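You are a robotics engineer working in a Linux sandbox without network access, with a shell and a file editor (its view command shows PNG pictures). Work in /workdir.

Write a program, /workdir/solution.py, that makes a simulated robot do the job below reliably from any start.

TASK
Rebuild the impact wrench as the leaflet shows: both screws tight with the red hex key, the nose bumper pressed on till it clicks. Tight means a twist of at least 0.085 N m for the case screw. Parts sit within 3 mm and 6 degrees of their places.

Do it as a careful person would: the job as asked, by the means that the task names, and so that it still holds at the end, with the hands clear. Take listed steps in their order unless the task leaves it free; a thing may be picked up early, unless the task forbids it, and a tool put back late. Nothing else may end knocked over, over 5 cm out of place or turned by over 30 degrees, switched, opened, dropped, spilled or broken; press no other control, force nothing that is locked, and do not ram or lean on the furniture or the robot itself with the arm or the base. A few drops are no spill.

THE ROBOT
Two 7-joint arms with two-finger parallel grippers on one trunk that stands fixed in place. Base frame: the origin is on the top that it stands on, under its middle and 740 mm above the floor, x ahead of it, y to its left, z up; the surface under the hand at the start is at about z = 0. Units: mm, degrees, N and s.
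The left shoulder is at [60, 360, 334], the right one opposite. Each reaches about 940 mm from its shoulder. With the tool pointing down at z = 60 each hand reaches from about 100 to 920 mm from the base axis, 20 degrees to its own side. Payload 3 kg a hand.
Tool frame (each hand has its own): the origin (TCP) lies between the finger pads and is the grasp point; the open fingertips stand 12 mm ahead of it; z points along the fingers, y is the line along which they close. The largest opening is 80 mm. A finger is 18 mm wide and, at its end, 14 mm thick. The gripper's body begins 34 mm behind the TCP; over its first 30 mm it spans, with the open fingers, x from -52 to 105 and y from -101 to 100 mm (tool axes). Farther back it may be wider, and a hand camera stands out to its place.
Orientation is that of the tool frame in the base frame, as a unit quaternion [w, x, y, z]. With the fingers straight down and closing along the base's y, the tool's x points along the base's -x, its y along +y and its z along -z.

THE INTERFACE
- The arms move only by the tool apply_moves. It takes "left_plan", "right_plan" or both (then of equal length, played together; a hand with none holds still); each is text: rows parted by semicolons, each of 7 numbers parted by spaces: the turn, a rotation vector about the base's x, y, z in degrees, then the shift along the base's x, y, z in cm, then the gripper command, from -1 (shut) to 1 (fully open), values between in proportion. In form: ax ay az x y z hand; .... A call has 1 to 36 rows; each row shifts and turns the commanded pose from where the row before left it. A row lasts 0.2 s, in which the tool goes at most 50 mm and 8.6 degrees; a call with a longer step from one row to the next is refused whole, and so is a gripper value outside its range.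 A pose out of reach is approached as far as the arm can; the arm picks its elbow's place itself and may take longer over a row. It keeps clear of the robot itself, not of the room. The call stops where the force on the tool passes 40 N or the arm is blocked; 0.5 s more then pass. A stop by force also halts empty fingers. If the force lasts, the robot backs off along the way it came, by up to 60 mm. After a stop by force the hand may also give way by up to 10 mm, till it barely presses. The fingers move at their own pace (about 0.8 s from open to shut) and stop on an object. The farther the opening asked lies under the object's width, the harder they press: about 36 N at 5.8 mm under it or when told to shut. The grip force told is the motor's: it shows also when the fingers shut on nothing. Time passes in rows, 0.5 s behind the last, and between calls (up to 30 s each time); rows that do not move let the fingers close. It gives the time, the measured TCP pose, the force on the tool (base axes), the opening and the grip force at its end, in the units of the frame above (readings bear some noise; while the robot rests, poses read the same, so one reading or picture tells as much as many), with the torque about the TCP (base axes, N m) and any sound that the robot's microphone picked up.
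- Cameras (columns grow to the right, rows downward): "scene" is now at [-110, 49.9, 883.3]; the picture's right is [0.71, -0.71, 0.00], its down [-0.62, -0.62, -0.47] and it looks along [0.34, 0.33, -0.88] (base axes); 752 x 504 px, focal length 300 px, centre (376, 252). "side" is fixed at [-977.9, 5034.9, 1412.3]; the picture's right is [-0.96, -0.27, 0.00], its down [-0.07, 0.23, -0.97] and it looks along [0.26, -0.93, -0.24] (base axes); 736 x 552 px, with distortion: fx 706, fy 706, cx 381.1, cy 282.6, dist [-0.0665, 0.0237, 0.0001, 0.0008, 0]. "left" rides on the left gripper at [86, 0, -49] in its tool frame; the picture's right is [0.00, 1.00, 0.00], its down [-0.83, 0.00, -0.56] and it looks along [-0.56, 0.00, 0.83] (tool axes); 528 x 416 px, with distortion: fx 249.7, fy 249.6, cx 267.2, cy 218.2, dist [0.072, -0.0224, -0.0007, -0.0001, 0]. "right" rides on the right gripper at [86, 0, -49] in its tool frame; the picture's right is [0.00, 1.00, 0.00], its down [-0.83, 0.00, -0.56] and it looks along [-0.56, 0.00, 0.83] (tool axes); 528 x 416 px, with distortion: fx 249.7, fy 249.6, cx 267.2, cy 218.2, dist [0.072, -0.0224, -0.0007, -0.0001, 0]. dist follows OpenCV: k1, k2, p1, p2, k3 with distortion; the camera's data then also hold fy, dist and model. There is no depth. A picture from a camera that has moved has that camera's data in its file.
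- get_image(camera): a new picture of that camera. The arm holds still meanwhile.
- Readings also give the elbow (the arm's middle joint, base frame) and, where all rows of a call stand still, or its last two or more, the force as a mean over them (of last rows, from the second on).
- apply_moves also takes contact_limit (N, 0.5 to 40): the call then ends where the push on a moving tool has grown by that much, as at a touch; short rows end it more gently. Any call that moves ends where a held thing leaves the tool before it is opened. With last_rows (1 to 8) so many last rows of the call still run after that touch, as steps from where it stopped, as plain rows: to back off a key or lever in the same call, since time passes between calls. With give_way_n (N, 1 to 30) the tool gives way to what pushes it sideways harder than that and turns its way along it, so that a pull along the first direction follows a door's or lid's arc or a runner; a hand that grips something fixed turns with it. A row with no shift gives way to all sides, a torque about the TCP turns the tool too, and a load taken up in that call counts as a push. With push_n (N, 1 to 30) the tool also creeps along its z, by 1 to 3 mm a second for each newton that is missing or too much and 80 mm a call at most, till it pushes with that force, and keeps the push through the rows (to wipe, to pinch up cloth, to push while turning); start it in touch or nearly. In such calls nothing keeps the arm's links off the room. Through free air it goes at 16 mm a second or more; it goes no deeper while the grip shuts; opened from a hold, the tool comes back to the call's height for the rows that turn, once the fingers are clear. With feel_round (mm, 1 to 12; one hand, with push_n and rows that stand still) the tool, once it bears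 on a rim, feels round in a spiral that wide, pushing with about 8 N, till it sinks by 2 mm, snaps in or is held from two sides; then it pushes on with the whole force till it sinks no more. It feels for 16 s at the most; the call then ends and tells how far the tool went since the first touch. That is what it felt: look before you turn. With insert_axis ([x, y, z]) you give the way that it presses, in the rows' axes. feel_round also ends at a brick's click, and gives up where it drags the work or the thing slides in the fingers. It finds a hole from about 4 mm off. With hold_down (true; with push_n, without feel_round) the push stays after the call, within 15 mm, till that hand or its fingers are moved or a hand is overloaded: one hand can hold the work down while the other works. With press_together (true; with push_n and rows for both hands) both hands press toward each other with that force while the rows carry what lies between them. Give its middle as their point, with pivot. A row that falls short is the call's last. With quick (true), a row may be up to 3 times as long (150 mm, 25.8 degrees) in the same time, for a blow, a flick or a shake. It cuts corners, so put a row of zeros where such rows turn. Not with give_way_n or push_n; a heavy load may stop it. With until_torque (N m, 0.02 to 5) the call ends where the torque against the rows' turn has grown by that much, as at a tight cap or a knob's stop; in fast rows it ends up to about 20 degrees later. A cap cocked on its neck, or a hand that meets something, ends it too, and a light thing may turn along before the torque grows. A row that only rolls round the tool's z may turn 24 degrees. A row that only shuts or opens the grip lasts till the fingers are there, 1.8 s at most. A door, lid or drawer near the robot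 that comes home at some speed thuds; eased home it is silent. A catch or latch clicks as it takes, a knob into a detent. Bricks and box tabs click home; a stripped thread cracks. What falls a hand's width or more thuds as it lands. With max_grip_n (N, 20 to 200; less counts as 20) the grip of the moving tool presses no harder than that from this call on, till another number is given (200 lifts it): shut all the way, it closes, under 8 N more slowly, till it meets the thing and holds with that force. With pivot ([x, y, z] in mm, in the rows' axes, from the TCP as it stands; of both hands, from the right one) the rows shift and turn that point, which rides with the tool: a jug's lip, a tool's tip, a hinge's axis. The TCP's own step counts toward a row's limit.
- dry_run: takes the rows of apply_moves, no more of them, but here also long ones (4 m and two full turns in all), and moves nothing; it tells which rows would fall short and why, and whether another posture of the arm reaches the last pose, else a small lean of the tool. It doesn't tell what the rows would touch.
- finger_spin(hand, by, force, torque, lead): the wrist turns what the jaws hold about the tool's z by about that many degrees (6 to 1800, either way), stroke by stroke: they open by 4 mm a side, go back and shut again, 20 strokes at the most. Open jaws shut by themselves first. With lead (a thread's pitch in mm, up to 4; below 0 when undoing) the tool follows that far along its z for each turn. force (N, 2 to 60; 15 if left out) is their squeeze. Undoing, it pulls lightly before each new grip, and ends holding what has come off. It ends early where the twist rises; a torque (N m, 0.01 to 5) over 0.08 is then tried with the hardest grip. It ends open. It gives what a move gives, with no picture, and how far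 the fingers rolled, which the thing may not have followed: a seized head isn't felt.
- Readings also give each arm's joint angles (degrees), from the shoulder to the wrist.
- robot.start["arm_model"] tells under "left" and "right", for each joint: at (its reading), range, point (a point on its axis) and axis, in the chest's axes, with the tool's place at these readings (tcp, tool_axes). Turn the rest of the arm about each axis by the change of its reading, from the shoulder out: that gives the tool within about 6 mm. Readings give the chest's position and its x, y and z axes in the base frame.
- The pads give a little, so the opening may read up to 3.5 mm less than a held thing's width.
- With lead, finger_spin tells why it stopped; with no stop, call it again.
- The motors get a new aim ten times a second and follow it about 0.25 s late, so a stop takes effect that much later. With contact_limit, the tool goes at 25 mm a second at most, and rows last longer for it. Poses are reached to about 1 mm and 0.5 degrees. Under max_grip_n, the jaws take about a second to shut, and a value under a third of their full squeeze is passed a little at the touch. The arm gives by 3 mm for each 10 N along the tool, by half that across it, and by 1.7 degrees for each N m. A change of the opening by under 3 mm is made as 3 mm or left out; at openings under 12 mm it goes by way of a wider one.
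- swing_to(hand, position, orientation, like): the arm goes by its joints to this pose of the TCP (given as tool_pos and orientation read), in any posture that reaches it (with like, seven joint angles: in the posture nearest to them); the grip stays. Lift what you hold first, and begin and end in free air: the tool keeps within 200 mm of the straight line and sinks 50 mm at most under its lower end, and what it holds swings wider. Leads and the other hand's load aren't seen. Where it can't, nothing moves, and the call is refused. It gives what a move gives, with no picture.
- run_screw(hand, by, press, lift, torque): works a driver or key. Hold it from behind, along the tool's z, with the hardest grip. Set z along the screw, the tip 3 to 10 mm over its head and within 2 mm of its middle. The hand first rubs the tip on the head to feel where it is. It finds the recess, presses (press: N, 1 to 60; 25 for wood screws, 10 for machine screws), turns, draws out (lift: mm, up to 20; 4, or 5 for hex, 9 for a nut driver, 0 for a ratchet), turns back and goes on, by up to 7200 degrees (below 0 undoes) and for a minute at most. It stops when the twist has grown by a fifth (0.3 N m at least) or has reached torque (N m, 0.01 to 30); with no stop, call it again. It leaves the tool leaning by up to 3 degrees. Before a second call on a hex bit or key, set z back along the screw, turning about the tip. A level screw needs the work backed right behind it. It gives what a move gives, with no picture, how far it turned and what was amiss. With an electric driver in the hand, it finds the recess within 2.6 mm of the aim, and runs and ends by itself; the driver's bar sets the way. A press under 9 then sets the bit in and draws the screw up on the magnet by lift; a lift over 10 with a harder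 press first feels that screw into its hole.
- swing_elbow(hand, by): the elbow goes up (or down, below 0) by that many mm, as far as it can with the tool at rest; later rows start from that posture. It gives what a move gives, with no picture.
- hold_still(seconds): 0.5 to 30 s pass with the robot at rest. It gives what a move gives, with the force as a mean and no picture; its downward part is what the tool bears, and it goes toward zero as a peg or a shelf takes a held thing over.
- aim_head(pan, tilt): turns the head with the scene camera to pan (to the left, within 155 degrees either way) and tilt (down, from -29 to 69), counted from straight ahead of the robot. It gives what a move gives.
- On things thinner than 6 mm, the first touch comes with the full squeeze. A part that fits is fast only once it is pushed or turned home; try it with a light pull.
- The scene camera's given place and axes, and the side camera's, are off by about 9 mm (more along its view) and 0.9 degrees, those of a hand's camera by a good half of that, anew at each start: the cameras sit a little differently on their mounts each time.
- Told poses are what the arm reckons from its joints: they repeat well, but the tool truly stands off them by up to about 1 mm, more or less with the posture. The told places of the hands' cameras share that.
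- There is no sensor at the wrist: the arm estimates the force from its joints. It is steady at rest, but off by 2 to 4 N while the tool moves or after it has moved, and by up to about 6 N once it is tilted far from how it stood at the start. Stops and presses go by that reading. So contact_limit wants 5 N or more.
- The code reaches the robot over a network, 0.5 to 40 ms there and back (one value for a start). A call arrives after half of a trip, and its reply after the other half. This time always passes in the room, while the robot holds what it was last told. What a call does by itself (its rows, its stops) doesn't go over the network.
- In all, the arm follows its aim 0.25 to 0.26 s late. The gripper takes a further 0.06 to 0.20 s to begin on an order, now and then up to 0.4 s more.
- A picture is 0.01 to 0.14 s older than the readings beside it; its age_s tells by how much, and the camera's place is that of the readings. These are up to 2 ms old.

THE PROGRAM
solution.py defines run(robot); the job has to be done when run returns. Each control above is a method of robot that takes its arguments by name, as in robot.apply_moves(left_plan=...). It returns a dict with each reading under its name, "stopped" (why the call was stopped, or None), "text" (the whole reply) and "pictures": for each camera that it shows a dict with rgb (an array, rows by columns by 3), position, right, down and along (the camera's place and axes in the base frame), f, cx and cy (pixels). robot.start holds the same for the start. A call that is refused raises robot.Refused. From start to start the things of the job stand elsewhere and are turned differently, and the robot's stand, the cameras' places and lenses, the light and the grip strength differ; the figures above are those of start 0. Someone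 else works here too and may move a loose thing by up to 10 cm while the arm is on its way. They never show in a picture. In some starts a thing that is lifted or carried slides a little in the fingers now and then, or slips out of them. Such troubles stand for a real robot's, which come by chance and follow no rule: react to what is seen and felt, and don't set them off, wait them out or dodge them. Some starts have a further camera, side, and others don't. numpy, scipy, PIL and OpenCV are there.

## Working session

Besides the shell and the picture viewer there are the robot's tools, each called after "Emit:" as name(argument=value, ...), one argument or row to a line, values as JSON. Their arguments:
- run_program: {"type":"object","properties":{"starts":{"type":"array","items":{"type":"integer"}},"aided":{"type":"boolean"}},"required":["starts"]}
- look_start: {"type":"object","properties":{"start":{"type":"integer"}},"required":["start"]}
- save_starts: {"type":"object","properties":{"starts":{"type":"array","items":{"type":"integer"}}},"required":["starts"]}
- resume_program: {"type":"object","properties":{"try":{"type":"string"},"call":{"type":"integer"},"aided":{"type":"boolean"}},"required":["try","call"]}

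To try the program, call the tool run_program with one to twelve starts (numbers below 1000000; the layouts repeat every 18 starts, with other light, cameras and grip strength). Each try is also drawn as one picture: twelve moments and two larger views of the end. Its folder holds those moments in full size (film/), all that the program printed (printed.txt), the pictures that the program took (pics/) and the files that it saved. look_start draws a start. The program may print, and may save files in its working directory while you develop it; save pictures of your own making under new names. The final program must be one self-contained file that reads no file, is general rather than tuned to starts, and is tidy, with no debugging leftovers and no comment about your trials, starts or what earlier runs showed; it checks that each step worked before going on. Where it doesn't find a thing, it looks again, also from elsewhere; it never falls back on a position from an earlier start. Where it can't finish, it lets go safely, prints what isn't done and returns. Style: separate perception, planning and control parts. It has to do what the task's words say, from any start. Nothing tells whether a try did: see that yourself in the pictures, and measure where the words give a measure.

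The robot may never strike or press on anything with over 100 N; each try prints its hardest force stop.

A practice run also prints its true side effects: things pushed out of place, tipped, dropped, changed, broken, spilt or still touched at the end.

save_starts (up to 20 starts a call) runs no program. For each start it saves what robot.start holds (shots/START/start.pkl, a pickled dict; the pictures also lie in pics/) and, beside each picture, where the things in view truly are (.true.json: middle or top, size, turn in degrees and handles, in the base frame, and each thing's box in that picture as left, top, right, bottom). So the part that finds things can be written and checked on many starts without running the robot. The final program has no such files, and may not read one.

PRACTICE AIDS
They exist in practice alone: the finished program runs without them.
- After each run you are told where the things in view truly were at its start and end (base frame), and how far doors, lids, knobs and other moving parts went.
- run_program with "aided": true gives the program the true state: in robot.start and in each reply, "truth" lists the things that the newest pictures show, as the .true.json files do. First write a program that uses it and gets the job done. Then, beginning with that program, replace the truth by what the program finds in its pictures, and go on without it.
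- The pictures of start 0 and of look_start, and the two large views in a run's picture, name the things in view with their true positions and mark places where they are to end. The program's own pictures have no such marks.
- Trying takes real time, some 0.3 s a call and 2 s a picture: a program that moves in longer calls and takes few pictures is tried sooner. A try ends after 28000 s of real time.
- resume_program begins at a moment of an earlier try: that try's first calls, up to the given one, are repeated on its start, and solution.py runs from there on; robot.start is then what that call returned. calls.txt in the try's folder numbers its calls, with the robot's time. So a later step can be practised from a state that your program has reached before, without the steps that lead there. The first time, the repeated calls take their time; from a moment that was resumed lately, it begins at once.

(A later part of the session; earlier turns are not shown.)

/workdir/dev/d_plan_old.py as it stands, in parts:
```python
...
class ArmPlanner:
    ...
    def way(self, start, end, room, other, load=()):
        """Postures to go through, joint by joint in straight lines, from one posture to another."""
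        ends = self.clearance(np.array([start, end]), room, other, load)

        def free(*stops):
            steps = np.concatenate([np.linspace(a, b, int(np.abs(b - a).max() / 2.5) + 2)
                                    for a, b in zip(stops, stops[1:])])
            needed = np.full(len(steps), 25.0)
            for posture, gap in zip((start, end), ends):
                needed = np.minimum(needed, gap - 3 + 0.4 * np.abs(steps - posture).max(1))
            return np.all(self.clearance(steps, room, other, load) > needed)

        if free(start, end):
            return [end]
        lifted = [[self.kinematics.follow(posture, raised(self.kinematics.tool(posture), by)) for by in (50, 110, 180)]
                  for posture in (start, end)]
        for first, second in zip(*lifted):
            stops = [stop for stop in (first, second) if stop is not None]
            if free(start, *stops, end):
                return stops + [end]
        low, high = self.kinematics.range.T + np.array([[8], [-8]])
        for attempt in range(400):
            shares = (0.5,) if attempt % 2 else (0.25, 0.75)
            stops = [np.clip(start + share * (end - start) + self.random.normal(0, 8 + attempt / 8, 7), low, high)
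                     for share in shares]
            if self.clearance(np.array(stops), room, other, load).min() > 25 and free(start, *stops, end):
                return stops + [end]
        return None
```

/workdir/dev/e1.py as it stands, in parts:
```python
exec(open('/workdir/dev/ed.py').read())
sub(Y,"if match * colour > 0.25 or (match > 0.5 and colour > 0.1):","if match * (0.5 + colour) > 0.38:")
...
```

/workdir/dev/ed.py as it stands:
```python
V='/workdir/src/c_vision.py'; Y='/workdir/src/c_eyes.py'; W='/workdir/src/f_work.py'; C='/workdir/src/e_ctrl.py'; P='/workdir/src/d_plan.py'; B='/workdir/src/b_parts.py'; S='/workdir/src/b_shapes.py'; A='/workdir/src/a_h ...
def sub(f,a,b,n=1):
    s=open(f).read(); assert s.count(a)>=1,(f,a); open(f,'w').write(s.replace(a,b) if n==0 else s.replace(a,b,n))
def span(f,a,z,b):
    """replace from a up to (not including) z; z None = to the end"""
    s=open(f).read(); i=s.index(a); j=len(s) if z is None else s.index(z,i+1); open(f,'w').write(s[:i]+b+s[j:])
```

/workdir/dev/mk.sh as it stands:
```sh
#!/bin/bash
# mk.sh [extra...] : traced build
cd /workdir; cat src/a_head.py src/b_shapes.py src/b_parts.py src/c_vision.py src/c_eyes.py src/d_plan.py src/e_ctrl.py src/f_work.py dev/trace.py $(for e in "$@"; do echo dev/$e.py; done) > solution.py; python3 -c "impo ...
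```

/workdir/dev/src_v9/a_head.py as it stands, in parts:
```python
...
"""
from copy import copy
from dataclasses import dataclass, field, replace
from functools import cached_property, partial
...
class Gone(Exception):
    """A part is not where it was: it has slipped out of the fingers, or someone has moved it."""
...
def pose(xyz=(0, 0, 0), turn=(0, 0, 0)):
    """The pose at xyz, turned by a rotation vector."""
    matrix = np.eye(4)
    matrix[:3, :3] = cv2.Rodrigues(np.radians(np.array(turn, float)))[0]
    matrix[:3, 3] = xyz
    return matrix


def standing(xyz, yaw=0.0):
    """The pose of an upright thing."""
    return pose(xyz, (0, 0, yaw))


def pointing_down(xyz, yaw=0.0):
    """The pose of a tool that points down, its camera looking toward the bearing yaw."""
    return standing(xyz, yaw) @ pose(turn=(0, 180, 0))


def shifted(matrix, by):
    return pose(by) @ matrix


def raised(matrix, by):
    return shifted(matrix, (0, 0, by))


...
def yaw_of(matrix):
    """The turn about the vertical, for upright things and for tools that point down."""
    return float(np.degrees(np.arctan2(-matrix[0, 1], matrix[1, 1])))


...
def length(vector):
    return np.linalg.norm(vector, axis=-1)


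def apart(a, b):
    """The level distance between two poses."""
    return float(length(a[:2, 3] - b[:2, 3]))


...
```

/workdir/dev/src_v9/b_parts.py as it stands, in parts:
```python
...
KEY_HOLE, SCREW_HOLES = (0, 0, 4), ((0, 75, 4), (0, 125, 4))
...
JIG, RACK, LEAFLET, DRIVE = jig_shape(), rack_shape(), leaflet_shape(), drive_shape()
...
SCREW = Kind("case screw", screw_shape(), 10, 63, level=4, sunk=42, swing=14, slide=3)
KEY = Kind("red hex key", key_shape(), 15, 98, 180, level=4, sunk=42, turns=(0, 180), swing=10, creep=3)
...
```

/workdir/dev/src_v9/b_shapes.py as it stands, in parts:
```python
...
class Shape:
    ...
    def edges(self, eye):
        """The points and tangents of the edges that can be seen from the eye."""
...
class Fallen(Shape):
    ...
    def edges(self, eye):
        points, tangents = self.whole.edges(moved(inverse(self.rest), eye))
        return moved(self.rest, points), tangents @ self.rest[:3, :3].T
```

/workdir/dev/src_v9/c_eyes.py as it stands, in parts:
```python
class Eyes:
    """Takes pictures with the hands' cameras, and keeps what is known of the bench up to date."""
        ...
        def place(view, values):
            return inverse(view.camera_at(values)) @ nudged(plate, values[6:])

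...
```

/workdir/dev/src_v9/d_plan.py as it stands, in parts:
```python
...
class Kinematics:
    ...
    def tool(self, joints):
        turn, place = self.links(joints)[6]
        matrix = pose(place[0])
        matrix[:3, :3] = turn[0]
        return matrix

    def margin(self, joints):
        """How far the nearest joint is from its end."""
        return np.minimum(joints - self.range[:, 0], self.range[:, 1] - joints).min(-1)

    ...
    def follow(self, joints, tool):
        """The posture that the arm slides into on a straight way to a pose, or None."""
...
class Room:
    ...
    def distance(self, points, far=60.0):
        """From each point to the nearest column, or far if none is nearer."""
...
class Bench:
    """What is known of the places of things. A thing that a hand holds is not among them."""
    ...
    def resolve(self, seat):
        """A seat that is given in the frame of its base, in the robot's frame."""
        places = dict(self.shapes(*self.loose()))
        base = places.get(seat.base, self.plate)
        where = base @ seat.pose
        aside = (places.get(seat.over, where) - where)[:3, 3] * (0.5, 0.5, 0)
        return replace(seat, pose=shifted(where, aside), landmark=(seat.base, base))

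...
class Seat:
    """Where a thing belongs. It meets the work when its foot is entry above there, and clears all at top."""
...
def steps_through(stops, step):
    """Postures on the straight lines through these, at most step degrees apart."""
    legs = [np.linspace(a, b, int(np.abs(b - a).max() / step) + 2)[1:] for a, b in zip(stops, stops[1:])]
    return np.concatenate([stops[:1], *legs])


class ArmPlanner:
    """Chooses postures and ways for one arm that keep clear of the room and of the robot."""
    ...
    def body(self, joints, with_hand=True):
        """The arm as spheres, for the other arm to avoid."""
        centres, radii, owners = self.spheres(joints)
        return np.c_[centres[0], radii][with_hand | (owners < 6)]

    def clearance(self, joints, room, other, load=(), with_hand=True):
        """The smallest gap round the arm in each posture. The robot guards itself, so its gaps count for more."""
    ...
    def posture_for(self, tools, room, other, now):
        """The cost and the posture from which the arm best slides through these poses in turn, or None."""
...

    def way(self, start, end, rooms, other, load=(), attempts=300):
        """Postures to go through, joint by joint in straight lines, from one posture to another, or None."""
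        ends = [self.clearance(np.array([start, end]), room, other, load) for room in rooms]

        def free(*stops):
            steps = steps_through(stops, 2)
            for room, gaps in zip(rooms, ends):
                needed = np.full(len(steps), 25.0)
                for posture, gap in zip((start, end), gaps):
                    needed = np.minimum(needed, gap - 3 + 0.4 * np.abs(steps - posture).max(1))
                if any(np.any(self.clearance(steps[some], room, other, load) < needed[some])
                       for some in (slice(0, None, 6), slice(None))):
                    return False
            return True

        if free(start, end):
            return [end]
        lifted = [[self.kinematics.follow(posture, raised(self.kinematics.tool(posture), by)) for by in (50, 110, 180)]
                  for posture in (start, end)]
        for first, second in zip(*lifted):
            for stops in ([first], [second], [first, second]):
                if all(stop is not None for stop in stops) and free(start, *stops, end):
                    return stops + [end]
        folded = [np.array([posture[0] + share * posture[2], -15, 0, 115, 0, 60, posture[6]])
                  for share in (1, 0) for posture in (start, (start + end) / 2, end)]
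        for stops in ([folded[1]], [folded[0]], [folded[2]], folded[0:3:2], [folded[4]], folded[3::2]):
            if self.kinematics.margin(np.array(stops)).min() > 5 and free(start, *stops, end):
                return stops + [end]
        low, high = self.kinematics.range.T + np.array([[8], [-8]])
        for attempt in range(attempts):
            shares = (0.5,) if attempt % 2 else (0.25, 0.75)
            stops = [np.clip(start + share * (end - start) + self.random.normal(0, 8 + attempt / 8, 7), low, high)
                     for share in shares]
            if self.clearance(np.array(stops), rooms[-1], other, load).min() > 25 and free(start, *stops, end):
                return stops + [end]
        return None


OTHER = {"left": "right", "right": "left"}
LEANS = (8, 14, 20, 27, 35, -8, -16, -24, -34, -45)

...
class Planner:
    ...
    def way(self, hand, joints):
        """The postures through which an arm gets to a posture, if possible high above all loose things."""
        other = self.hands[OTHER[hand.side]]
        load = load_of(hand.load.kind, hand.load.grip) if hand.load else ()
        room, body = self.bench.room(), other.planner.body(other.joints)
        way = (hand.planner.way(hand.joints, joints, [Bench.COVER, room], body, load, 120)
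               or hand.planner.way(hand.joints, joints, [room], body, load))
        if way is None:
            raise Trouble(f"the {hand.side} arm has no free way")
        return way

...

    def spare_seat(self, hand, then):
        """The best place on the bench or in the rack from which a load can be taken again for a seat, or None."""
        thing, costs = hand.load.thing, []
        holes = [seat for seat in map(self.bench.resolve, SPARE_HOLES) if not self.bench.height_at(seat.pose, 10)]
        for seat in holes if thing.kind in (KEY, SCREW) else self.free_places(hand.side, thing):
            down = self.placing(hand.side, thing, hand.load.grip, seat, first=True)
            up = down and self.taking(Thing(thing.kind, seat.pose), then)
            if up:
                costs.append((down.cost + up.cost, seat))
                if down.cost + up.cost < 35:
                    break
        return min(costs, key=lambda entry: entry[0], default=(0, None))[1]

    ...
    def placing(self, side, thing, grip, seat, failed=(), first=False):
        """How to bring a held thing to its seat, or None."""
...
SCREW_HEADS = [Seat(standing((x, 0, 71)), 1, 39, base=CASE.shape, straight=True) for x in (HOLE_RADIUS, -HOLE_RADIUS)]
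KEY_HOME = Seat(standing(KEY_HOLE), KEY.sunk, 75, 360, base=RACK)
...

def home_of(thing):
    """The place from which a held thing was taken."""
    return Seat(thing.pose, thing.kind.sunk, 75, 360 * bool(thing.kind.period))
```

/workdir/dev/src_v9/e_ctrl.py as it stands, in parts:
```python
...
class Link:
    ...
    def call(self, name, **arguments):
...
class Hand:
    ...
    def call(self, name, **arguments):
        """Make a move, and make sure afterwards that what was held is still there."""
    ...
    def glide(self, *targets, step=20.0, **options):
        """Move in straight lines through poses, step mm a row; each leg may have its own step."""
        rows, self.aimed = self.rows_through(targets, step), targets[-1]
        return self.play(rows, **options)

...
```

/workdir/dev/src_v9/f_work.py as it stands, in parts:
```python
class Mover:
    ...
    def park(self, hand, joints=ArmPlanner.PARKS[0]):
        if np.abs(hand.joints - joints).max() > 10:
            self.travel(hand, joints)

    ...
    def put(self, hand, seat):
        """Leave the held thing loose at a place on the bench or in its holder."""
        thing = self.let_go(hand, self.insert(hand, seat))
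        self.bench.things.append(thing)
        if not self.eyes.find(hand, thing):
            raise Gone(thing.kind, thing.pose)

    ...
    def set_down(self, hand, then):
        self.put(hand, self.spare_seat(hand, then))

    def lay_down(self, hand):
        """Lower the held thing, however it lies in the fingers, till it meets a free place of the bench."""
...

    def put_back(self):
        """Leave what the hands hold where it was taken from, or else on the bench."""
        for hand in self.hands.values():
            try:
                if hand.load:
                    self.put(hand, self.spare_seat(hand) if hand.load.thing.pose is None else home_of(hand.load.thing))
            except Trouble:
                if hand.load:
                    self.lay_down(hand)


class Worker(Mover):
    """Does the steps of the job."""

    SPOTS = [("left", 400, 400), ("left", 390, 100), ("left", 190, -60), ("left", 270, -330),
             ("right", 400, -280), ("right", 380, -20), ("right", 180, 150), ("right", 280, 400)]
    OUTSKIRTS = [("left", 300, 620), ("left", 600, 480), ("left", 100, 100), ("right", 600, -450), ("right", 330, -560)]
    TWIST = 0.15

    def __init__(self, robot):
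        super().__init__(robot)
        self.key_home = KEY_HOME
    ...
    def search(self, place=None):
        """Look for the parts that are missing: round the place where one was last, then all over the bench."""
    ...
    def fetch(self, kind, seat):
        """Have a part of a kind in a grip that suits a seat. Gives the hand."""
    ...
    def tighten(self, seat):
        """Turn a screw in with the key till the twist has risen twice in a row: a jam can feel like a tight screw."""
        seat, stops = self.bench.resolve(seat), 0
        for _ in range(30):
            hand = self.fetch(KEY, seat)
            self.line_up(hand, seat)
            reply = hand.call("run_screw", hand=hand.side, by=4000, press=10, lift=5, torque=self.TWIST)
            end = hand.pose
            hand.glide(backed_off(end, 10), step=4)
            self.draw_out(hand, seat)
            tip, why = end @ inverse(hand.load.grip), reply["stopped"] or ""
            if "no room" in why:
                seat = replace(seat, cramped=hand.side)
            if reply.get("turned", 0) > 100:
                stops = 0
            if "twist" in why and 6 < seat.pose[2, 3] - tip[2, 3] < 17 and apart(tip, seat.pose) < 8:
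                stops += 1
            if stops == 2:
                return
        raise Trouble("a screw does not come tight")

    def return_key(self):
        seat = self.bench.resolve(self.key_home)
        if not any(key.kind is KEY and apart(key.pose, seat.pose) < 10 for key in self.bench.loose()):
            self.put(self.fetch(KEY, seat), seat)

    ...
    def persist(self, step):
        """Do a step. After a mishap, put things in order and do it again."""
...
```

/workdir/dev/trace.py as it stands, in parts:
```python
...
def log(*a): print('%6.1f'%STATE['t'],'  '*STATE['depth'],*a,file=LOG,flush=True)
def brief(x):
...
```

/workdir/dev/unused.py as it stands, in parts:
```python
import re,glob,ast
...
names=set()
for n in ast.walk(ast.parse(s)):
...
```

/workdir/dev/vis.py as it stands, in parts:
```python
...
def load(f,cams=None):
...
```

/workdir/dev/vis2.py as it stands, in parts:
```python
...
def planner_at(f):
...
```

```bash
cd /workdir && cat dev/slips.py | head -30; python3 dev/slips.py 031 2>&1 | tail -45 | cut -c1-170; cat dev/x_key.py dev/x_slip.py
```

```text
import glob,re,sys,pickle,os
n=0
for r in sorted(glob.glob('/workdir/runs/*')):
    if os.path.basename(r)[:3]<sys.argv[1] or not os.path.exists(r+'/log.txt'): continue
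    L=open(r+'/log.txt').read().split('\n'); n+=1
    for i,l in enumerate(L):
        if 'left the tool' in l or (re.search(r'gap (0|1)\.\d ',l) and any('Gone' in x for x in L[i+1:i+4])):
            g=[x for x in L[i+1:i+6] if 'Gone' in x]
            if not g: continue
            kind=re.search(r"Gone\('the (.*?) does",g[0])[1]; c=int(re.search(r'#(\d+)',l)[1]); out=None
            for f in sorted(glob.glob(r+'/0*.pkl')):
                if int(os.path.basename(f)[:4])>c:
                    T=[(t['centre'],t['tilt']) for t in pickle.load(open(f,'rb')).get('truth',[]) if t['name']==kind]
                    if T: out=T; break
            m=re.search(r'#\d+ (\w+) \w <(\S+) (\S+) (\S+)',l)
            print(os.path.basename(r)[:3],r[-2:],kind.split()[-1],m[1],m[2],m[3],m[4],'->',out)
print(n)
031 55 spindle apply 253.1 34.2 152.8 -> [([248.0, 12.0, 34.0], 0)]
031 55 anvil swing 390.4 56.1 178.9 -> [([400.0, 72.0, 25.0], 0)]
033 57 hammer swing 107.5 74.9 194.9 -> [([105.0, 71.0, 13.0], 0)]
033 59 bumper swing 300.7 54.7 200.4 -> [([415.0, 87.0, 6.0], 180)]
037 65 gear swing 435.5 76.3 177.7 -> [([298.0, 200.0, 75.0], 0), ([500.0, 13.0, 9.0], 90), ([419.0, 537.0, 5.0], 0)]
038 66 spindle apply 349.8 539.8 169.2 -> [([282.0, 406.0, 17.0], 115)]
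038 66 screw swing 474.3 239.5 90.2 -> None
038 66 screw apply 496.1 242.7 119.5 -> None
039 68 anvil apply 336.0 175.2 104.7 -> [([336.0, 176.0, 25.0], 0)]
039 71 hammer apply 366.9 153.4 202.6 -> [([371.0, 190.0, 13.0], 0)]
039 72 seat apply 335.9 231.7 207.0 -> [([151.0, 266.0, 6.0], 0)]
039 72 seat apply 168.3 254.8 183.9 -> [([139.0, 296.0, 6.0], 180)]
040 75 spindle apply 278.4 156.3 132.4 -> None
040 75 anvil apply 382.4 145.1 116.4 -> None
040 75 anvil apply 371.8 123.2 196.3 -> None
040 88 seat apply 88.5 -125.7 107.5 -> None
040 88 case apply 389.5 -225.2 298.2 -> None
041 92 spring apply 433.9 -254.1 175.1 -> [([286.0, 0.0, 171.0], 180)]
041 92 spring apply 508.2 -283.8 99.3 -> [([286.0, 0.0, 171.0], 180)]
045 08 spindle apply 431.9 507.9 128.1 -> None
045 13 gear apply 310.9 -12.9 156.8 -> None
050 18 hammer apply 436.7 -234.7 104.5 -> [([435.0, -232.0, 13.0], 0)]
050 18 key apply 231.8 -410.1 153.7 -> [([226.0, -411.0, 62.0], 1)]
050 19 gear apply 374.9 428.1 134.3 -> [([299.0, 200.0, 75.0], 0), ([363.0, 427.0, 5.0], 0), ([419.0, 537.0, 5.0], 0)]
050 19 anvil apply 316.2 337.0 120.3 -> [([316.0, 338.0, 25.0], 0)]
050 19 screw apply 225.7 -31.6 125.5 -> [([285.0, 241.0, 105.0], 0), ([226.0, -35.0, 40.0], 1)]
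50

def run(robot):
    link=Link(robot); STATE['link']=link
    h=Hand(link,'left'); h.opening=0
    base=pointing_down((285,41,300),0)
    def series(tag):
        for k,(z,yaw) in enumerate([(265,0),(300,0),(335,0)]):
            h.glide(pointing_down((285,41,z+10),0)); STATE['tag']=tag; link.call('get_image',camera='left')
    h.glide(raised(h.pose,45)); h.glide(base)
    series('s0')
    for k,(side,far) in enumerate([(1,6),(1,14),(1,26),(-1,8),(-1,22),(-1,36)]):
        x=285+side*50
        h.glide(pointing_down((x,0,330),0)); h.glide(pointing_down((x,0,240),0),contact_limit=6)
        h.glide(pointing_down((285+side*(34-far),0,240),0),step=2)
        h.glide(pointing_down((285+side*75,0,240),0),step=5); h.glide(pointing_down((285+side*75,0,330),0)); h.glide(pointing_down((285,41,330),0))
        series('s%d'%(k+1))

# development: open the fingers on the way to the seat, once for each listed kind
_todo=[SPINDLE,HAMMER,SCREW,KEY,KEY]
_bring=Mover.bring
def bring(self,hand,seat):
    k=hand.load.kind
    if k in _todo and hand.load.thing.pose is not None and seat.base is not RACK:
        _todo.remove(k); rng=np.random.default_rng(STATE['n'])
        for s in self.planner.free_places(hand.side,hand.load.thing):
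            reach=self.planner.hovering([hand.side],raised(s.pose,k.floor+12+120))
            if reach: break
        self.go(reach); d=heading(rng.uniform(0,360))
        hand.glide(hand.pose@pose(turn=(0,rng.uniform(25,45),0))); hand.glide(shifted(hand.pose,-50*d)); hand.load=None
        rows='; '.join('0 0 0 %.2f %.2f 0 %.2f'%(2.5*d[0],2.5*d[1],np.clip((k.width+6)/40-1,-1,1)) for _ in range(5))
        self.link.call('apply_moves',**{hand.side+'_plan':rows}); hand.opening=k.width+6
        raise Gone(k,hand.pose)
    return _bring(self,hand,seat)
Mover.bring=bring
```

```bash
cd /workdir && awk '$1>=150 && $1<=235' runs/050_start119/log.txt | grep -v -e measure -e '> find' -e '< find' | sed 's/  */ /g; s/\.0\b//g' | cut -c1-190 | head -70
```

```text
 151.1 #81 apply l <372.8 429.5 131.8 y15.1 t0.1> F [-0.1 0.1 0.6] gap 32.8 
 153.9 #83 apply l <373.9 428.9 53.3 y15.1 t0.2> F [-0.4 -0.4 0.5] gap 32.8 
 156.1 #86 apply l <375 428.9 13.3 y15.1 t0.1> F [ 0.5 -0.6 0.9] gap 32.8 {'contact_limit': 8} 
 157.3 #87 apply l <374.9 428.7 14 y15.1 t0.4> F [1. 0.9 2.4] gap 16.2 
 158 #88 apply l <374.6 428.5 18.8 y15.1 t0.4> F [-0.5 -0.9 -0.2] gap 16.2 
 159.8 #90 apply l <374.9 428.1 134.3 y15.1 t0.4> F [ 0.5 -0.6 0.7] gap 0 heard: thud | stopped in row 6 (left hand): the held thing left the tool
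 160.9 #91 apply l <375 428.1 134.2 y15.1 t0.4> F [ 0.4 -0.8 0.7] gap 23.9 
 160.9 !! grasp Gone('the planet gear does not stay where it is meant to be')
 160.9 !! take Gone('the planet gear does not stay where it is meant to be')
 160.9 !! fit Gone('the planet gear does not stay where it is meant to be')
 161.7 #93 apply l <374.7 428.1 141.9 y15.1 t0.4> F [-0.8 0.4 0.5] gap 23.9 
 161.7 > search <375 428.1 134.2 y15.1 t0.4>
 163.8 #94 swing l <418 427.5 251.3 y0.2 t34.2> F [-0.5 -0.9 -0.4] gap 23.9 dq4 
 165.3 #95 apply l <417.9 427.6 251.3 y0.2 t34.3> F [-0.4 -0.9 -0.5] gap 79.9 
 165.3 STOCK + gear<361.8 426.4 -0 y0 t0> err[-1.2 -0.6 -0.2] yaw0 tilt0
 165.3 > fit planet gear seat<-6.7 11.7 0 y-0 t0>
 165.3 > take gear<361.8 426.4 -0 y0 t0> seat<278.4 211.3 70 y0.1 t0>
 165.3 > grasp gear<361.8 426.4 -0 y0 t0> Reach(left <361.8 426.4 13.5 y15 t0> hover118 c69 q[-13. -15. 1. 173. 1. 23. 2.])
 169.7 #97 swing l <361.4 426 131.9 y15.3 t0.1> F [ 0.1 -0.3 1.4] gap 79.9 dq0 
 171.3 #98 apply l <361.6 426 131.9 y15.2 t0.1> F [ 0. -0.4 1.5] gap 32.6 
 174.2 #100 apply l <363 426.7 53.9 y14.7 t0> F [-0.3 -1.8 0.4] gap 32.6 
 176.7 #103 apply l <363.6 427.8 13 y14.7 t0> F [-1.5 -0.7 -0.1] gap 32.6 {'contact_limit': 8} 
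 177.8 #104 apply l <363.6 427.8 12.9 y14.7 t0> F [-1.4 -0.6 0.3] gap 16.4 
 178.5 #105 apply l <364.1 428.1 17.8 y14.7 t0> F [ 0. -0.3 -0.3] gap 16.4 
 180.3 #107 apply l <363.9 428.1 133 y14.7 t0> F [-0.9 -1.6 -1. ] gap 16.4 
 180.3 < grasp True
 180.3 < take left
 180.3 > insert left seat<278.4 211.3 70 y0.1 t0>
 180.3 > bring left seat<278.4 211.3 70 y0.1 t0>
 180.3 WAY 2 [ -6. 27. 60. -22. 155. -49. 1.]
 180.3 LEVEL 15 2 dq155
 188.2 #109 apply l <522 -10.7 312.8 y34.6 t0.1> F [-1. 0.1 0.7] gap 16.4 
 194.7 #110 apply l <277.6 212.2 116.7 y120.1 t0.1> F [ 0.1 -1.7 2.4] gap 16.4 
 194.7 WAY 2 [ -2. 37. 11. -1. 16. 35. -183.]
 194.7 LEVEL 15 2 dq183
 203.6 #112 apply l <279.3 210.7 116.7 y-59.7 t0.1> F [-0.9 -0.8 0.7] gap 16.4 
 203.6 WAY 2 [ 0. 17. 4. 0. 7. 16. -0.]
 204.8 #113 swing l <279.1 210.3 167.4 y-59.7 t0.3> F [-0.5 -0.6 -1. ] gap 16.4 dq1 
 206 #114 swing l <278.5 210.6 117.7 y-59.7 t0.1> F [-0.3 -0.6 2.5] gap 16.4 dq3 
 206 < bring <278.4 211.3 70 y-74.6 t0>
 206 > aim left <278.4 211.3 70 y-74.6 t0> [shape <285.2 199.6 70 y0.1 t0>]
 206 grip m0.54 [-0. -0.1 0. -0. -0. -0. ] err[ 0.3 -1.2 0.3] yaw0 tilt0
 206 < aim <278.5 211 82.9 y-60.1 t0>
 207.1 #117 apply l <278.2 212 99.3 y-60.3 t0.3> F [-0.3 -1. 1.2] gap 16.4 
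 207.1 > aim left <278.4 211.3 70 y-74.6 t0> [shape <285.2 199.6 70 y0.1 t0>]
 207.1 grip m0.55 [ 0. -0.1 -0. 0. -0. -0. ] err[ 0.4 -1.2 -0.2] yaw0 tilt0
 207.1 < aim <278.6 210.9 82.9 y-60 t0>
 208 #119 apply l <278.7 210.9 98.3 y-60.3 t0.1> F [-0.4 -1.9 0.7] gap 16.4 
 208 MISS gear l 0.81 tool -0.71 0.40 grip -0.13 0.61 tilt 0
 211.5 #120 apply l <278.6 210.9 82.8 y-60.3 t0.1> F [-1. -1.6 1.9] gap 16.4 {'contact_limit': 6} stopped in row 15 (left hand): TOUCH
 211.5 < insert <278.4 211.1 70 y-75 t0>
 211.5 > let_go left <278.4 211.1 70 y-75 t0>
 212.7 #121 apply l <278.6 210.8 82.7 y-59.6 t0.1> F [-0.4 -1.7 1.1] gap 24.3 
 213.6 #122 apply l <278.3 211 97.7 y-59.7 t0.1> F [-1.2 -1.7 0.6] gap 24.3 
 214.6 #124 apply l <278.4 211.1 137.3 y-59.7 t0.1> F [-0.2 -1.2 -0.4] gap 24.3 
 214.6 < let_go gear<278.4 211.1 70 y-75 t0>
 214.6 > seated left planet gear <278.4 211.1 70 y-75 t0>
 214.6 < seated <279.1 209.7 70 y-75 t0>
 214.6 > fit planet gear seat<-6.8 -11.7 0 y-0 t0>
 214.6 > take gear<417.6 537.4 -0 y0 t0> seat<278.5 187.9 70 y0.1 t0>
 214.6 > grasp gear<417.6 537.4 -0 y0 t0> Reach(left <417.6 537.4 13.5 y90 t0> hover119 c60 q[ 2. -2. -29. 157. -2. 25. 65.])
 214.6 !! grasp Trouble('the left arm has no free way')
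 214.6 > grasp gear<417.6 537.4 -0 y0 t0> Reach(left <417.6 537.4 13.5 y75 t0> hover119 c60 q[ 2. -2. -29. 157. -2. 25. 50.])
 224.2 #126 swing l <444.7 402.6 194.6 y54 t21.2> F [ 0.3 -1.5 0.9] gap 24.3 dq3 
 226.7 #127 swing l <397.2 467.9 85.7 y66.3 t4.2> F [ 0.9 -1.6 1.4] gap 24.3 dq1 
 229.2 #128 swing l <417.4 537.5 132.2 y75 t0> F [-0.5 -1.5 0.9] gap 24.3 dq8 
 230.3 #129 apply l <417.4 537.6 132.2 y75 t0> F [-0.3 -1.5 0.9] gap 32.2 
 232 #131 apply l <419 536.6 53.2 y75 t0.2> F [ 0.8 -0.7 1.3] gap 32.2 
 234.2 #134 apply l <418.8 537.3 13.5 y75 t0> F [-0.9 0.3 0.9] gap 32.2 {'contact_limit': 8} 
```

```bash
cd /workdir && grep -h -e Trouble runs/0[345]*/printed.txt | sed 's/^t[0-9]* #[0-9]* //' | cut -c1-100 | sort | uniq -c | sort -rn | head -20; cat dev/pre.py; grep -c "no free way" runs/0[345]*/printed.txt | grep -v ':0'; python3 - <<'E'
exec(open('dev/pre.py').read())
E
```

```text
     17 Trouble there is no room for the hand round the planet gear
      9 Trouble the left arm cannot go that way: it found no way there; nothing moved
      8 Trouble there is no room for the hand round the fallen case screw
      8 Trouble the right arm cannot go that way: it found no way there; nothing moved
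      7 Trouble there is no room for the hand round the fallen spring seat
      6 Trouble there is no room for the hand round the square drive anvil
      6 Trouble the striking hammer is not to be seen
      6 Trouble the left arm has no free way
      5 Trouble the red hex key is not to be seen
      5 Trouble the hands cannot meet
      4 Trouble the case screw does not go in
      3 Trouble there is no room for the hand round the fallen square drive anvil
      3 Trouble could not bring the nose bumper to its place
      2 Trouble the ring gear spindle does not go in
      2 Trouble the hammer spring does not go in
      2 Trouble the hammer case is not to be seen
      2 Trouble the grip is out of reach
      2 Trouble the fingers did not get round the spring seat
      2 Trouble the fingers did not get round the hammer spring
      2 Trouble could not bring the case screw to its place
for f in ('src/a_head.py','src/b_shapes.py','src/b_parts.py','src/c_vision.py','src/c_eyes.py','src/d_plan.py','dev/vis.py'): exec(open('/workdir/'+f).read())
KINDS={k.name:k for k in COUNTS}
def tpose(t): return standing((*t['centre'][:2],t['foot_top_z'][0]),t['yaw'] if KINDS[t['name']].period else 0)
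def truths(V):
    T={}
    for v in V:
        for t in v.d.get('truth',[]):
            if not any(length(np.subtract(t['centre'],o['centre']))<5 for o in T.setdefault(t['name'],[])): T[t['name']].append(t)
    return T
exec(open('/workdir/dev/vis2.py').read())
KINDS.update({k.name:k for k in FALLEN[::-1]})
runs/033_start54/printed.txt:1
runs/039_start71/printed.txt:2
runs/050_start119/printed.txt:3
```

```bash
cd /workdir && cat > /tmp/e.py <<'E'
exec(open('/workdir/dev/ed.py').read())
span(P,'''

def home_of(thing):''',None,'')
sub(P,'''    def spare_seat(self, hand, then):
''','''    def home_seat(self, thing):
        """The place from which a held thing was taken. What stands in the rack may have leant off its hole."""
        period, rack = 360 * bool(thing.kind.period), self.bench.fixtures[RACK]
        for hole in (KEY_HOLE, *SCREW_HOLES) if thing.kind in (KEY, SCREW) else ():
            seat = replace(KEY_HOME, pose=standing(hole, yaw_of(thing.pose) - yaw_of(rack)), period=period)
            if apart(rack @ seat.pose, thing.pose) < 15:
                return self.bench.resolve(seat)
        return Seat(thing.pose, thing.kind.sunk, 75, period)

    def spare_seat(self, hand, then):
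''')
span(W,'''    def put_back(self):''','''

class Worker''','''    def put_back(self):
        """Leave what the hands hold where it was taken from, or else at another free place."""
        for hand in self.hands.values():
            with suppress(Trouble):
                if hand.load and hand.load.thing.pose is not None:
                    self.put(hand, self.planner.home_seat(hand.load.thing))
            with suppress(Trouble):
                if hand.load:
                    self.set_down(hand, None)
            if hand.load:
                self.lay_down(hand)
''')
sub(A,'from copy import copy\n','from contextlib import suppress\nfrom copy import copy\n')
span(P,'''    def way(self, start, end, rooms''','''

OTHER = ''','''    def way(self, start, end, rooms, other, load=(), attempts=300):
        """Postures to go through, joint by joint in straight lines, from one posture to another, or None."""
        ends = [self.clearance(np.array([start, end]), room, other, load) for room in rooms]

        def clear(steps):
            """Whether each posture keeps its distance. Near the ends that may be as small as it is there."""
            good = np.ones(len(steps), bool)
            for room, gaps in zip(rooms, ends):
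                needed = [gap - 3 + 0.4 * np.abs(steps - posture).max(1) for posture, gap in zip((start, end), gaps)]
                good &= self.clearance(steps, room, other, load) >= np.minimum(25, np.minimum(*needed))
            return good

        def free(*stops):
            steps = steps_through(stops, 2)
            return clear(steps[::6]).all() and clear(steps).all()

        if free(start, end):
            return [end]
        lifted = [[self.kinematics.follow(posture, raised(self.kinematics.tool(posture), by)) for by in (50, 110, 180)]
                  for posture in (start, end)]
        for first, second in zip(*lifted):
            for stops in ([first], [second], [first, second]):
                if all(stop is not None for stop in stops) and free(start, *stops, end):
                    return stops + [end]
        folded = [np.array([posture[0] + share * posture[2], -15, 0, 115, 0, 60, posture[6]])
                  for share in (1, 0) for posture in (start, (start + end) / 2, end)]
        for stops in ([folded[1]], [folded[0]], [folded[2]], folded[0:3:2], [folded[4]], folded[3::2]):
            if self.kinematics.margin(np.array(stops)).min() > 5 and free(start, *stops, end):
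                return stops + [end]
        stops, way = self.explored(start, end, clear, attempts), [start]
        while stops:
            last = max(index for index, stop in enumerate(stops) if index == 0 or free(way[-1], stop))
            way, stops = way + [stops[last]], stops[last + 1:]
        return way[1:] or None

    def explored(self, start, end, clear, attempts):
        """Grow branches from both postures toward random ones. The stops after the start once two meet, or None."""
        low, high = self.kinematics.range.T + np.array([[8], [-8]])
        trees = [[start]], [[end]]
        for attempt in range(attempts):
            aim = start + self.random.uniform() * (end - start) + self.random.normal(0, 8 + attempt / 6, 7)
            for tree in trees if attempt % 2 else trees[::-1]:
                branch = min(tree, key=lambda branch: length(branch[-1] - aim))
                steps = steps_through([branch[-1], np.clip(aim, low, high)], 2)
                count = np.argmin(np.r_[clear(steps), False])
                if count < min(8, len(steps)):
                    break
                aim = steps[-1 if count == len(steps) else count - 3]
                tree.append(branch + [aim])
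            if length(trees[0][-1][-1] - trees[1][-1][-1]) < 0.01:
                return trees[0][-1][1:] + trees[1][-1][-2::-1]
        return None
''')
E
python3 /tmp/e.py; cat dev/vis2.py; python3 dev/unused.py
```

```text
def scene(f):
    """view, eyes with bench as logged"""
    E=Eyes(None,Bench()); v=load(f,E.cameras); d=v.d
    for s,(o,w) in d['cams'].items(): E.cameras[s].offset=o; E.cameras[s].wood=w
    E.bench.fixtures={globals()[n]:p for n,p in d['fixtures'].items()}; E.bench.things=[Thing(KINDS[n],p,f) for n,p,f in d['things']]
    class H: side=d['cam']; load=None; gap=v.gap; pose=v.tool
    if H.side in d['held']: n,g,p=d['held'][H.side]; H.load=Load(Thing(KINDS[n],p),inverse(g))
    E.look=lambda h:v
    return v,E,H
def full(v): return np.array([[12,12],[515,403.]])
ST0=pickle.load(open(sorted(glob.glob('/workdir/shots/*/start.pkl'))[0],'rb'))
class FH:
    def __init__(s,side,q): s.side=side; s.kinematics=Kinematics(ST0['arm_model'][side],ST0['chest position']); s.planner=ArmPlanner(s.kinematics); s.joints=np.array(q,float)
def planner_at(f):
    v,E,H=scene(f); return Planner({s:FH(s,v.d[s+'_joint angles']) for s in OTHER},E.bench),E.bench,v,H
['__post_init__'] 2479 []
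```

```bash
cd /workdir && cat > /tmp/e.py <<'E'
exec(open('/workdir/dev/ed.py').read())
sub(P,'''            aim = start + self.random.uniform() * (end - start) + self.random.normal(0, 8 + attempt / 6, 7)
''','''            aim = np.clip(self.random.normal(start + self.random.uniform() * (end - start), 8 + attempt / 6), low, high)
''')
sub(P,"steps_through([branch[-1], np.clip(aim, low, high)], 2)","steps_through([branch[-1], aim], 2)")
E
python3 /tmp/e.py; cat > dev/w1.py <<'E'
exec(open('/workdir/dev/pre.py').read())
import time
np.set_printoptions(precision=0,suppress=True,linewidth=170)
P,B,v,H=planner_at(glob.glob('/workdir/runs/050_start119/0125*')[0])
for s in P.hands: P.hands[s].load=None
h=P.hands['left']; print(h.joints)
for s in P.hands:
    for q in ArmPlanner.PARKS: print(s,P.hands[s].kinematics.tool(q)[:3,3])
for q in ([2,-2,-29,157,-2,25,65],[2,-2,-29,157,-2,25,50],ArmPlanner.PARKS[0]):
  for k in range(3):
    t=time.time()
    try: w=P.way(h,np.array(q,float)); print(len(w),[h.kinematics.tool(x)[:3,3].round().tolist() for x in w],'%.1f'%(time.time()-t))
    except Trouble as e: print(e,time.time()-t)
# random pairs
rng=np.random.default_rng(1); room=B.room(); other=P.hands['right'].planner.body(P.hands['right'].joints); L=[]
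while len(L)<60:
    T=pointing_down((rng.uniform(100,550),rng.uniform(-400,600),rng.uniform(120,320)),rng.uniform(0,360))@pose(turn=(0,-rng.choice([0,0,20,35]),0))
    f=h.planner.posture_for([T],room,other,h.joints)
    if f and h.planner.clearance(f[1],room,other)>8: L.append(f[1])
ok=0;ts=[];ns=[]
for a,b in zip(L,L[1:]):
    h.joints=a; t=time.time()
    try: ns.append(len(P.way(h,b))); ok+=1
    except Trouble: print('fail',a,b)
    ts.append(time.time()-t)
print(ok,len(ts),np.bincount(ns),np.sort(ts)[-5:])
E
python3 dev/w1.py
```

```text
[157.  83. -95. 173.  85.  84. -75.]
left [146. 904. 318.]
left [127. 901. 411.]
left [155. 896. 250.]
right [ 145. -904.  318.]
right [ 127. -901.  412.]
right [ 155. -896.  250.]
2 [[440.0, 229.0, 222.0], [414.0, 537.0, 131.0]] 4.0
4 [[352.0, 155.0, 295.0], [322.0, -28.0, 183.0], [525.0, 378.0, 218.0], [414.0, 537.0, 131.0]] 3.7
5 [[261.0, 213.0, 129.0], [222.0, 375.0, 73.0], [363.0, 519.0, 195.0], [347.0, 396.0, 64.0], [414.0, 537.0, 131.0]] 3.4
3 [[298.0, 277.0, 111.0], [525.0, 602.0, 207.0], [414.0, 537.0, 131.0]] 4.0
3 [[528.0, 513.0, 332.0], [575.0, 556.0, 244.0], [414.0, 537.0, 131.0]] 2.2
3 [[340.0, -25.0, 263.0], [510.0, 696.0, 486.0], [414.0, 537.0, 131.0]] 4.6
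3 [[350.0, 110.0, 260.0], [365.0, 126.0, 187.0], [146.0, 904.0, 318.0]] 0.7
2 [[401.0, 242.0, 227.0], [146.0, 904.0, 318.0]] 0.6
2 [[255.0, 156.0, 145.0], [146.0, 904.0, 318.0]] 1.0
59 59 [ 0 48  7  4] [0. 0. 0. 0. 0.]
```

```bash
cd /workdir && cat > dev/rs5.py <<'E'
import glob,re,pickle,os,numpy as np
rows=[]
for r in sorted(glob.glob('/workdir/runs/0[3-9]*')):
    if not os.path.exists(r+'/log.txt'): continue
    pk={int(os.path.basename(f)[:4]):f for f in glob.glob(r+'/0*.pkl')+glob.glob(r+'/1*.pkl')}
    L=open(r+'/log.txt').read().split('\n'); prev=None; pw=''
    for l in L:
        m=re.search(r'#(\d+) (\w+) (\w) <(\S+) (\S+) (\S+) y(\S+) t(\S+)>',l)
        if not m: continue
        if m[2]=='run_s':
            n=int(m[1]); c=[k for k in pk if n-4<=k<n]
            w='NR' if 'no recess' in l and 'turned: 0' in l else 'SL' if 'slid' in l else 'NT' if 'no touch' in l else 'RM' if 'no room' in l else 'ok'
            if c:
                d=pickle.load(open(pk[max(c)],'rb')); s=d['cam']; q=d[s+'_joint angles']
                T=[t for t in d.get('truth',[]) if t['name']=='case screw' and np.hypot(t['centre'][0]-float(prev[4]),t['centre'][1]-float(prev[5]))<20]
                K=[t for t in d.get('truth',[]) if t['name']=='red hex key']
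                rows.append((r[-11:],s,w,pw,q[6],float(prev[7]),float(prev[8]),T[0]['yaw'] if T else np.nan,T[0]['centre'][2] if T else np.nan,float(l.split()[0])-t0,float(m[7])-float(prev[7]),float(prev[6])))
            pw=w
        prev=m; t0=float(l.split()[0])
pickle.dump(rows,open('/tmp/rows.pkl','wb'))
R=[r for r in rows if r[2] in('NR','ok')]; nr=np.array([r[2]=='NR' for r in R])
def tab(name,x,edges):
    x=np.array(x,float); print(name,' '.join('%g:%d/%d'%(a,nr[(x>=a)&(x<b)].sum(),((x>=a)&(x<b)).sum()) for a,b in zip(edges,edges[1:])))
tab('q7',[r[4] for r in R],np.arange(-180,181,30))
tab('phase',[(r[5]-r[7])%60 for r in R],np.arange(0,61,10))
tab('yaw',[r[5]%360 for r in R],np.arange(-15,361,30))
tab('tilt',[r[6] for r in R],[0,1,2,3,4,5,7])
tab('z',[r[8] for r in R],np.arange(100,107))
tab('toolz',[r[11] for r in R],np.arange(248,259))
tab('prevNR',[r[3]=='NR' for r in R],[0,1,2]); tab('left',[r[1]=='left' for r in R],[0,1,2])
print([(round(r[9]),round((r[10]+180)%360-180)) for r in R if r[2]=='NR'][:40])
E
python3 dev/rs5.py
```

```text
q7 -180:32/157 -150:8/36 -120:3/20 -90:0/11 -60:6/33 -30:1/15 0:0/6 30:1/4 60:2/6 90:0/7 120:0/0 150:0/0
phase 0:5/46 10:10/38 20:9/32 30:8/38 40:9/52 50:12/52
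yaw -15:1/4 15:0/3 45:0/3 75:4/21 105:46/205 135:8/43 165:8/30 195:1/14 225:2/12 255:5/34 285:0/10 315:1/11
tilt 0:38/166 1:16/96 2:13/52 3:7/29 4:2/26 5:1/22
z 100:5/35 101:7/44 102:2/28 103:5/34 104:4/25 105:30/91
toolz 248:0/1 249:0/1 250:0/6 251:2/13 252:10/57 253:11/87 254:22/112 255:26/83 256:6/27 257:0/0
prevNR 0:58/320 1:19/71
left 0:2/12 1:75/379
[(63, -149), (63, -147), (63, 123), (63, -179), (62, -146), (63, -125), (63, -155), (63, 122), (63, 125), (63, 94), (63, -180), (63, -179), (63, 137), (63, 173), (63, 91), (63, 160), (63, -149), (63, 144), (63, 145), (63, 145), (63, -179), (63, -156), (63, -176), (63, -179), (63, -179), (63, 167), (63, 134), (63, 149), (63, 149), (63, 162), (63, 173), (63, 122), (63, 31), (63, -90), (63, 8), (63, -6), (63, 143), (63, 119), (62, 124), (63, 124)]
```

```bash
cd /workdir && cat > /tmp/e.py <<'E'
exec(open('/workdir/dev/ed.py').read())
sub(W,"seat, stops = self.bench.resolve(seat), 0\n","seat, stops, idle = self.bench.resolve(seat), 0, 0\n")
sub(W,'''            if reply.get("turned", 0) > 100:
                stops = 0
''','''            stops, idle = (0, 0) if reply.get("turned", 0) > 100 else (stops, idle + 1)
''')
sub(W,'''            if stops == 2:
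                return
''','''            if stops == 2:
                return
            if idle == 7:
                break
''')
sub(P,'''        way = (hand.planner.way(hand.joints, joints, [Bench.COVER, room], body, load, 120)
               or hand.planner.way(hand.joints, joints, [room], body, load))
''','''        way = (hand.planner.way(hand.joints, joints, [Bench.COVER, room], body, load)
               or hand.planner.way(hand.joints, joints, [room], body, load))
''')
sub(P,"def way(self, start, end, rooms, other, load=(), attempts=300):","def way(self, start, end, rooms, other, load=()):")
sub(P,"self.explored(start, end, clear, attempts)","self.explored(start, end, clear)")
sub(P,"def explored(self, start, end, clear, attempts):","def explored(self, start, end, clear):")
sub(P,"for attempt in range(attempts):\n            aim","for attempt in range(400):\n            aim")
E
python3 /tmp/e.py; python3 dev/w1.py | tail -10
cat > dev/x_keydrop.py <<'E'

# development: after the assembly, let the key fall on its way several times and bring it home
def _dropkey(w,rng):
    seat=w.bench.resolve(SCREW_HEADS[rng.integers(2)]); hand=w.fetch(KEY,seat)
    a=hand.pose[:3,3]; share=rng.uniform(0.25,1.0); b=seat.pose[:3,3]+(0,0,170)
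    reach=w.planner.placing(hand.side,hand.load.thing,hand.load.grip,seat)
    w.park(w.hands[OTHER[hand.side]],reach.park)
    hand.glide(raised(hand.pose,share*(b-a)[2]+30)); d=(b-a)*(1,1,0)
    hand.glide(shifted(hand.pose,share*d+np.r_[rng.normal(0,12,2),0]-50*d/length(d))); hand.load=None; d=d/length(d)*rng.uniform(0.3,2)
    rows='; '.join('0 0 %.1f %.2f %.2f 0 %.2f'%(rng.uniform(-4,4),d[0],d[1],(KEY.width+6)/40-1) for _ in range(5))
    w.link.call('apply_moves',**{hand.side+'_plan':rows}); hand.opening=KEY.width+6
    print('t%.0f DROP at'%STATE['t'],brief(hand.pose)); return hand.pose
def _keytest(w):
    rng=np.random.default_rng(STATE['n'])
    for k in range(5):
        state=[]
        def step():
            if not state:
                state.append(1); raise Gone(KEY,_dropkey(w,rng))
            w.return_key()
        w.persist(step); print('t%.0f key home'%STATE['t'])
_steps=Worker.steps
Worker.steps=lambda w:_steps(w)[:13]+[('key test',partial(_keytest,w))]
_stock2=Eyes.take_stock
def _st(self,views,*a):
    T=[t for t in STATE['link'].readings.get('truth',[]) if t['name']=='red hex key']
    if T and KEY in self.bench.carried: log('TRUE KEY',T[0]['centre'],T[0]['yaw'],T[0]['tilt'])
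    return _stock2(self,views,*a)
Eyes.take_stock=_st
E
bash dev/mk.sh x_keydrop; sync
```

```text
3 [[528.0, 363.0, 244.0], [459.0, 694.0, 184.0], [414.0, 537.0, 131.0]] 5.2
5 [[427.0, 300.0, 204.0], [524.0, 239.0, 249.0], [382.0, 7.0, 482.0], [459.0, 378.0, 168.0], [414.0, 537.0, 131.0]] 2.5
6 [[304.0, 142.0, 175.0], [314.0, 195.0, 150.0], [372.0, 0.0, 162.0], [330.0, -168.0, 227.0], [415.0, 342.0, 151.0], [414.0, 537.0, 131.0]] 3.8
3 [[299.0, 36.0, 197.0], [363.0, 798.0, 263.0], [414.0, 537.0, 131.0]] 2.3
3 [[313.0, 180.0, 150.0], [272.0, 986.0, 520.0], [414.0, 537.0, 131.0]] 2.8
3 [[217.0, 214.0, 207.0], [355.0, 732.0, 239.0], [414.0, 537.0, 131.0]] 2.7
2 [[524.0, 264.0, 376.0], [146.0, 904.0, 318.0]] 0.8
3 [[339.0, 149.0, 228.0], [417.0, 14.0, 273.0], [146.0, 904.0, 318.0]] 0.8
2 [[393.0, 279.0, 217.0], [146.0, 904.0, 318.0]] 0.5
59 59 [ 0 48  7  4] [0. 0. 0. 0. 0.]
```

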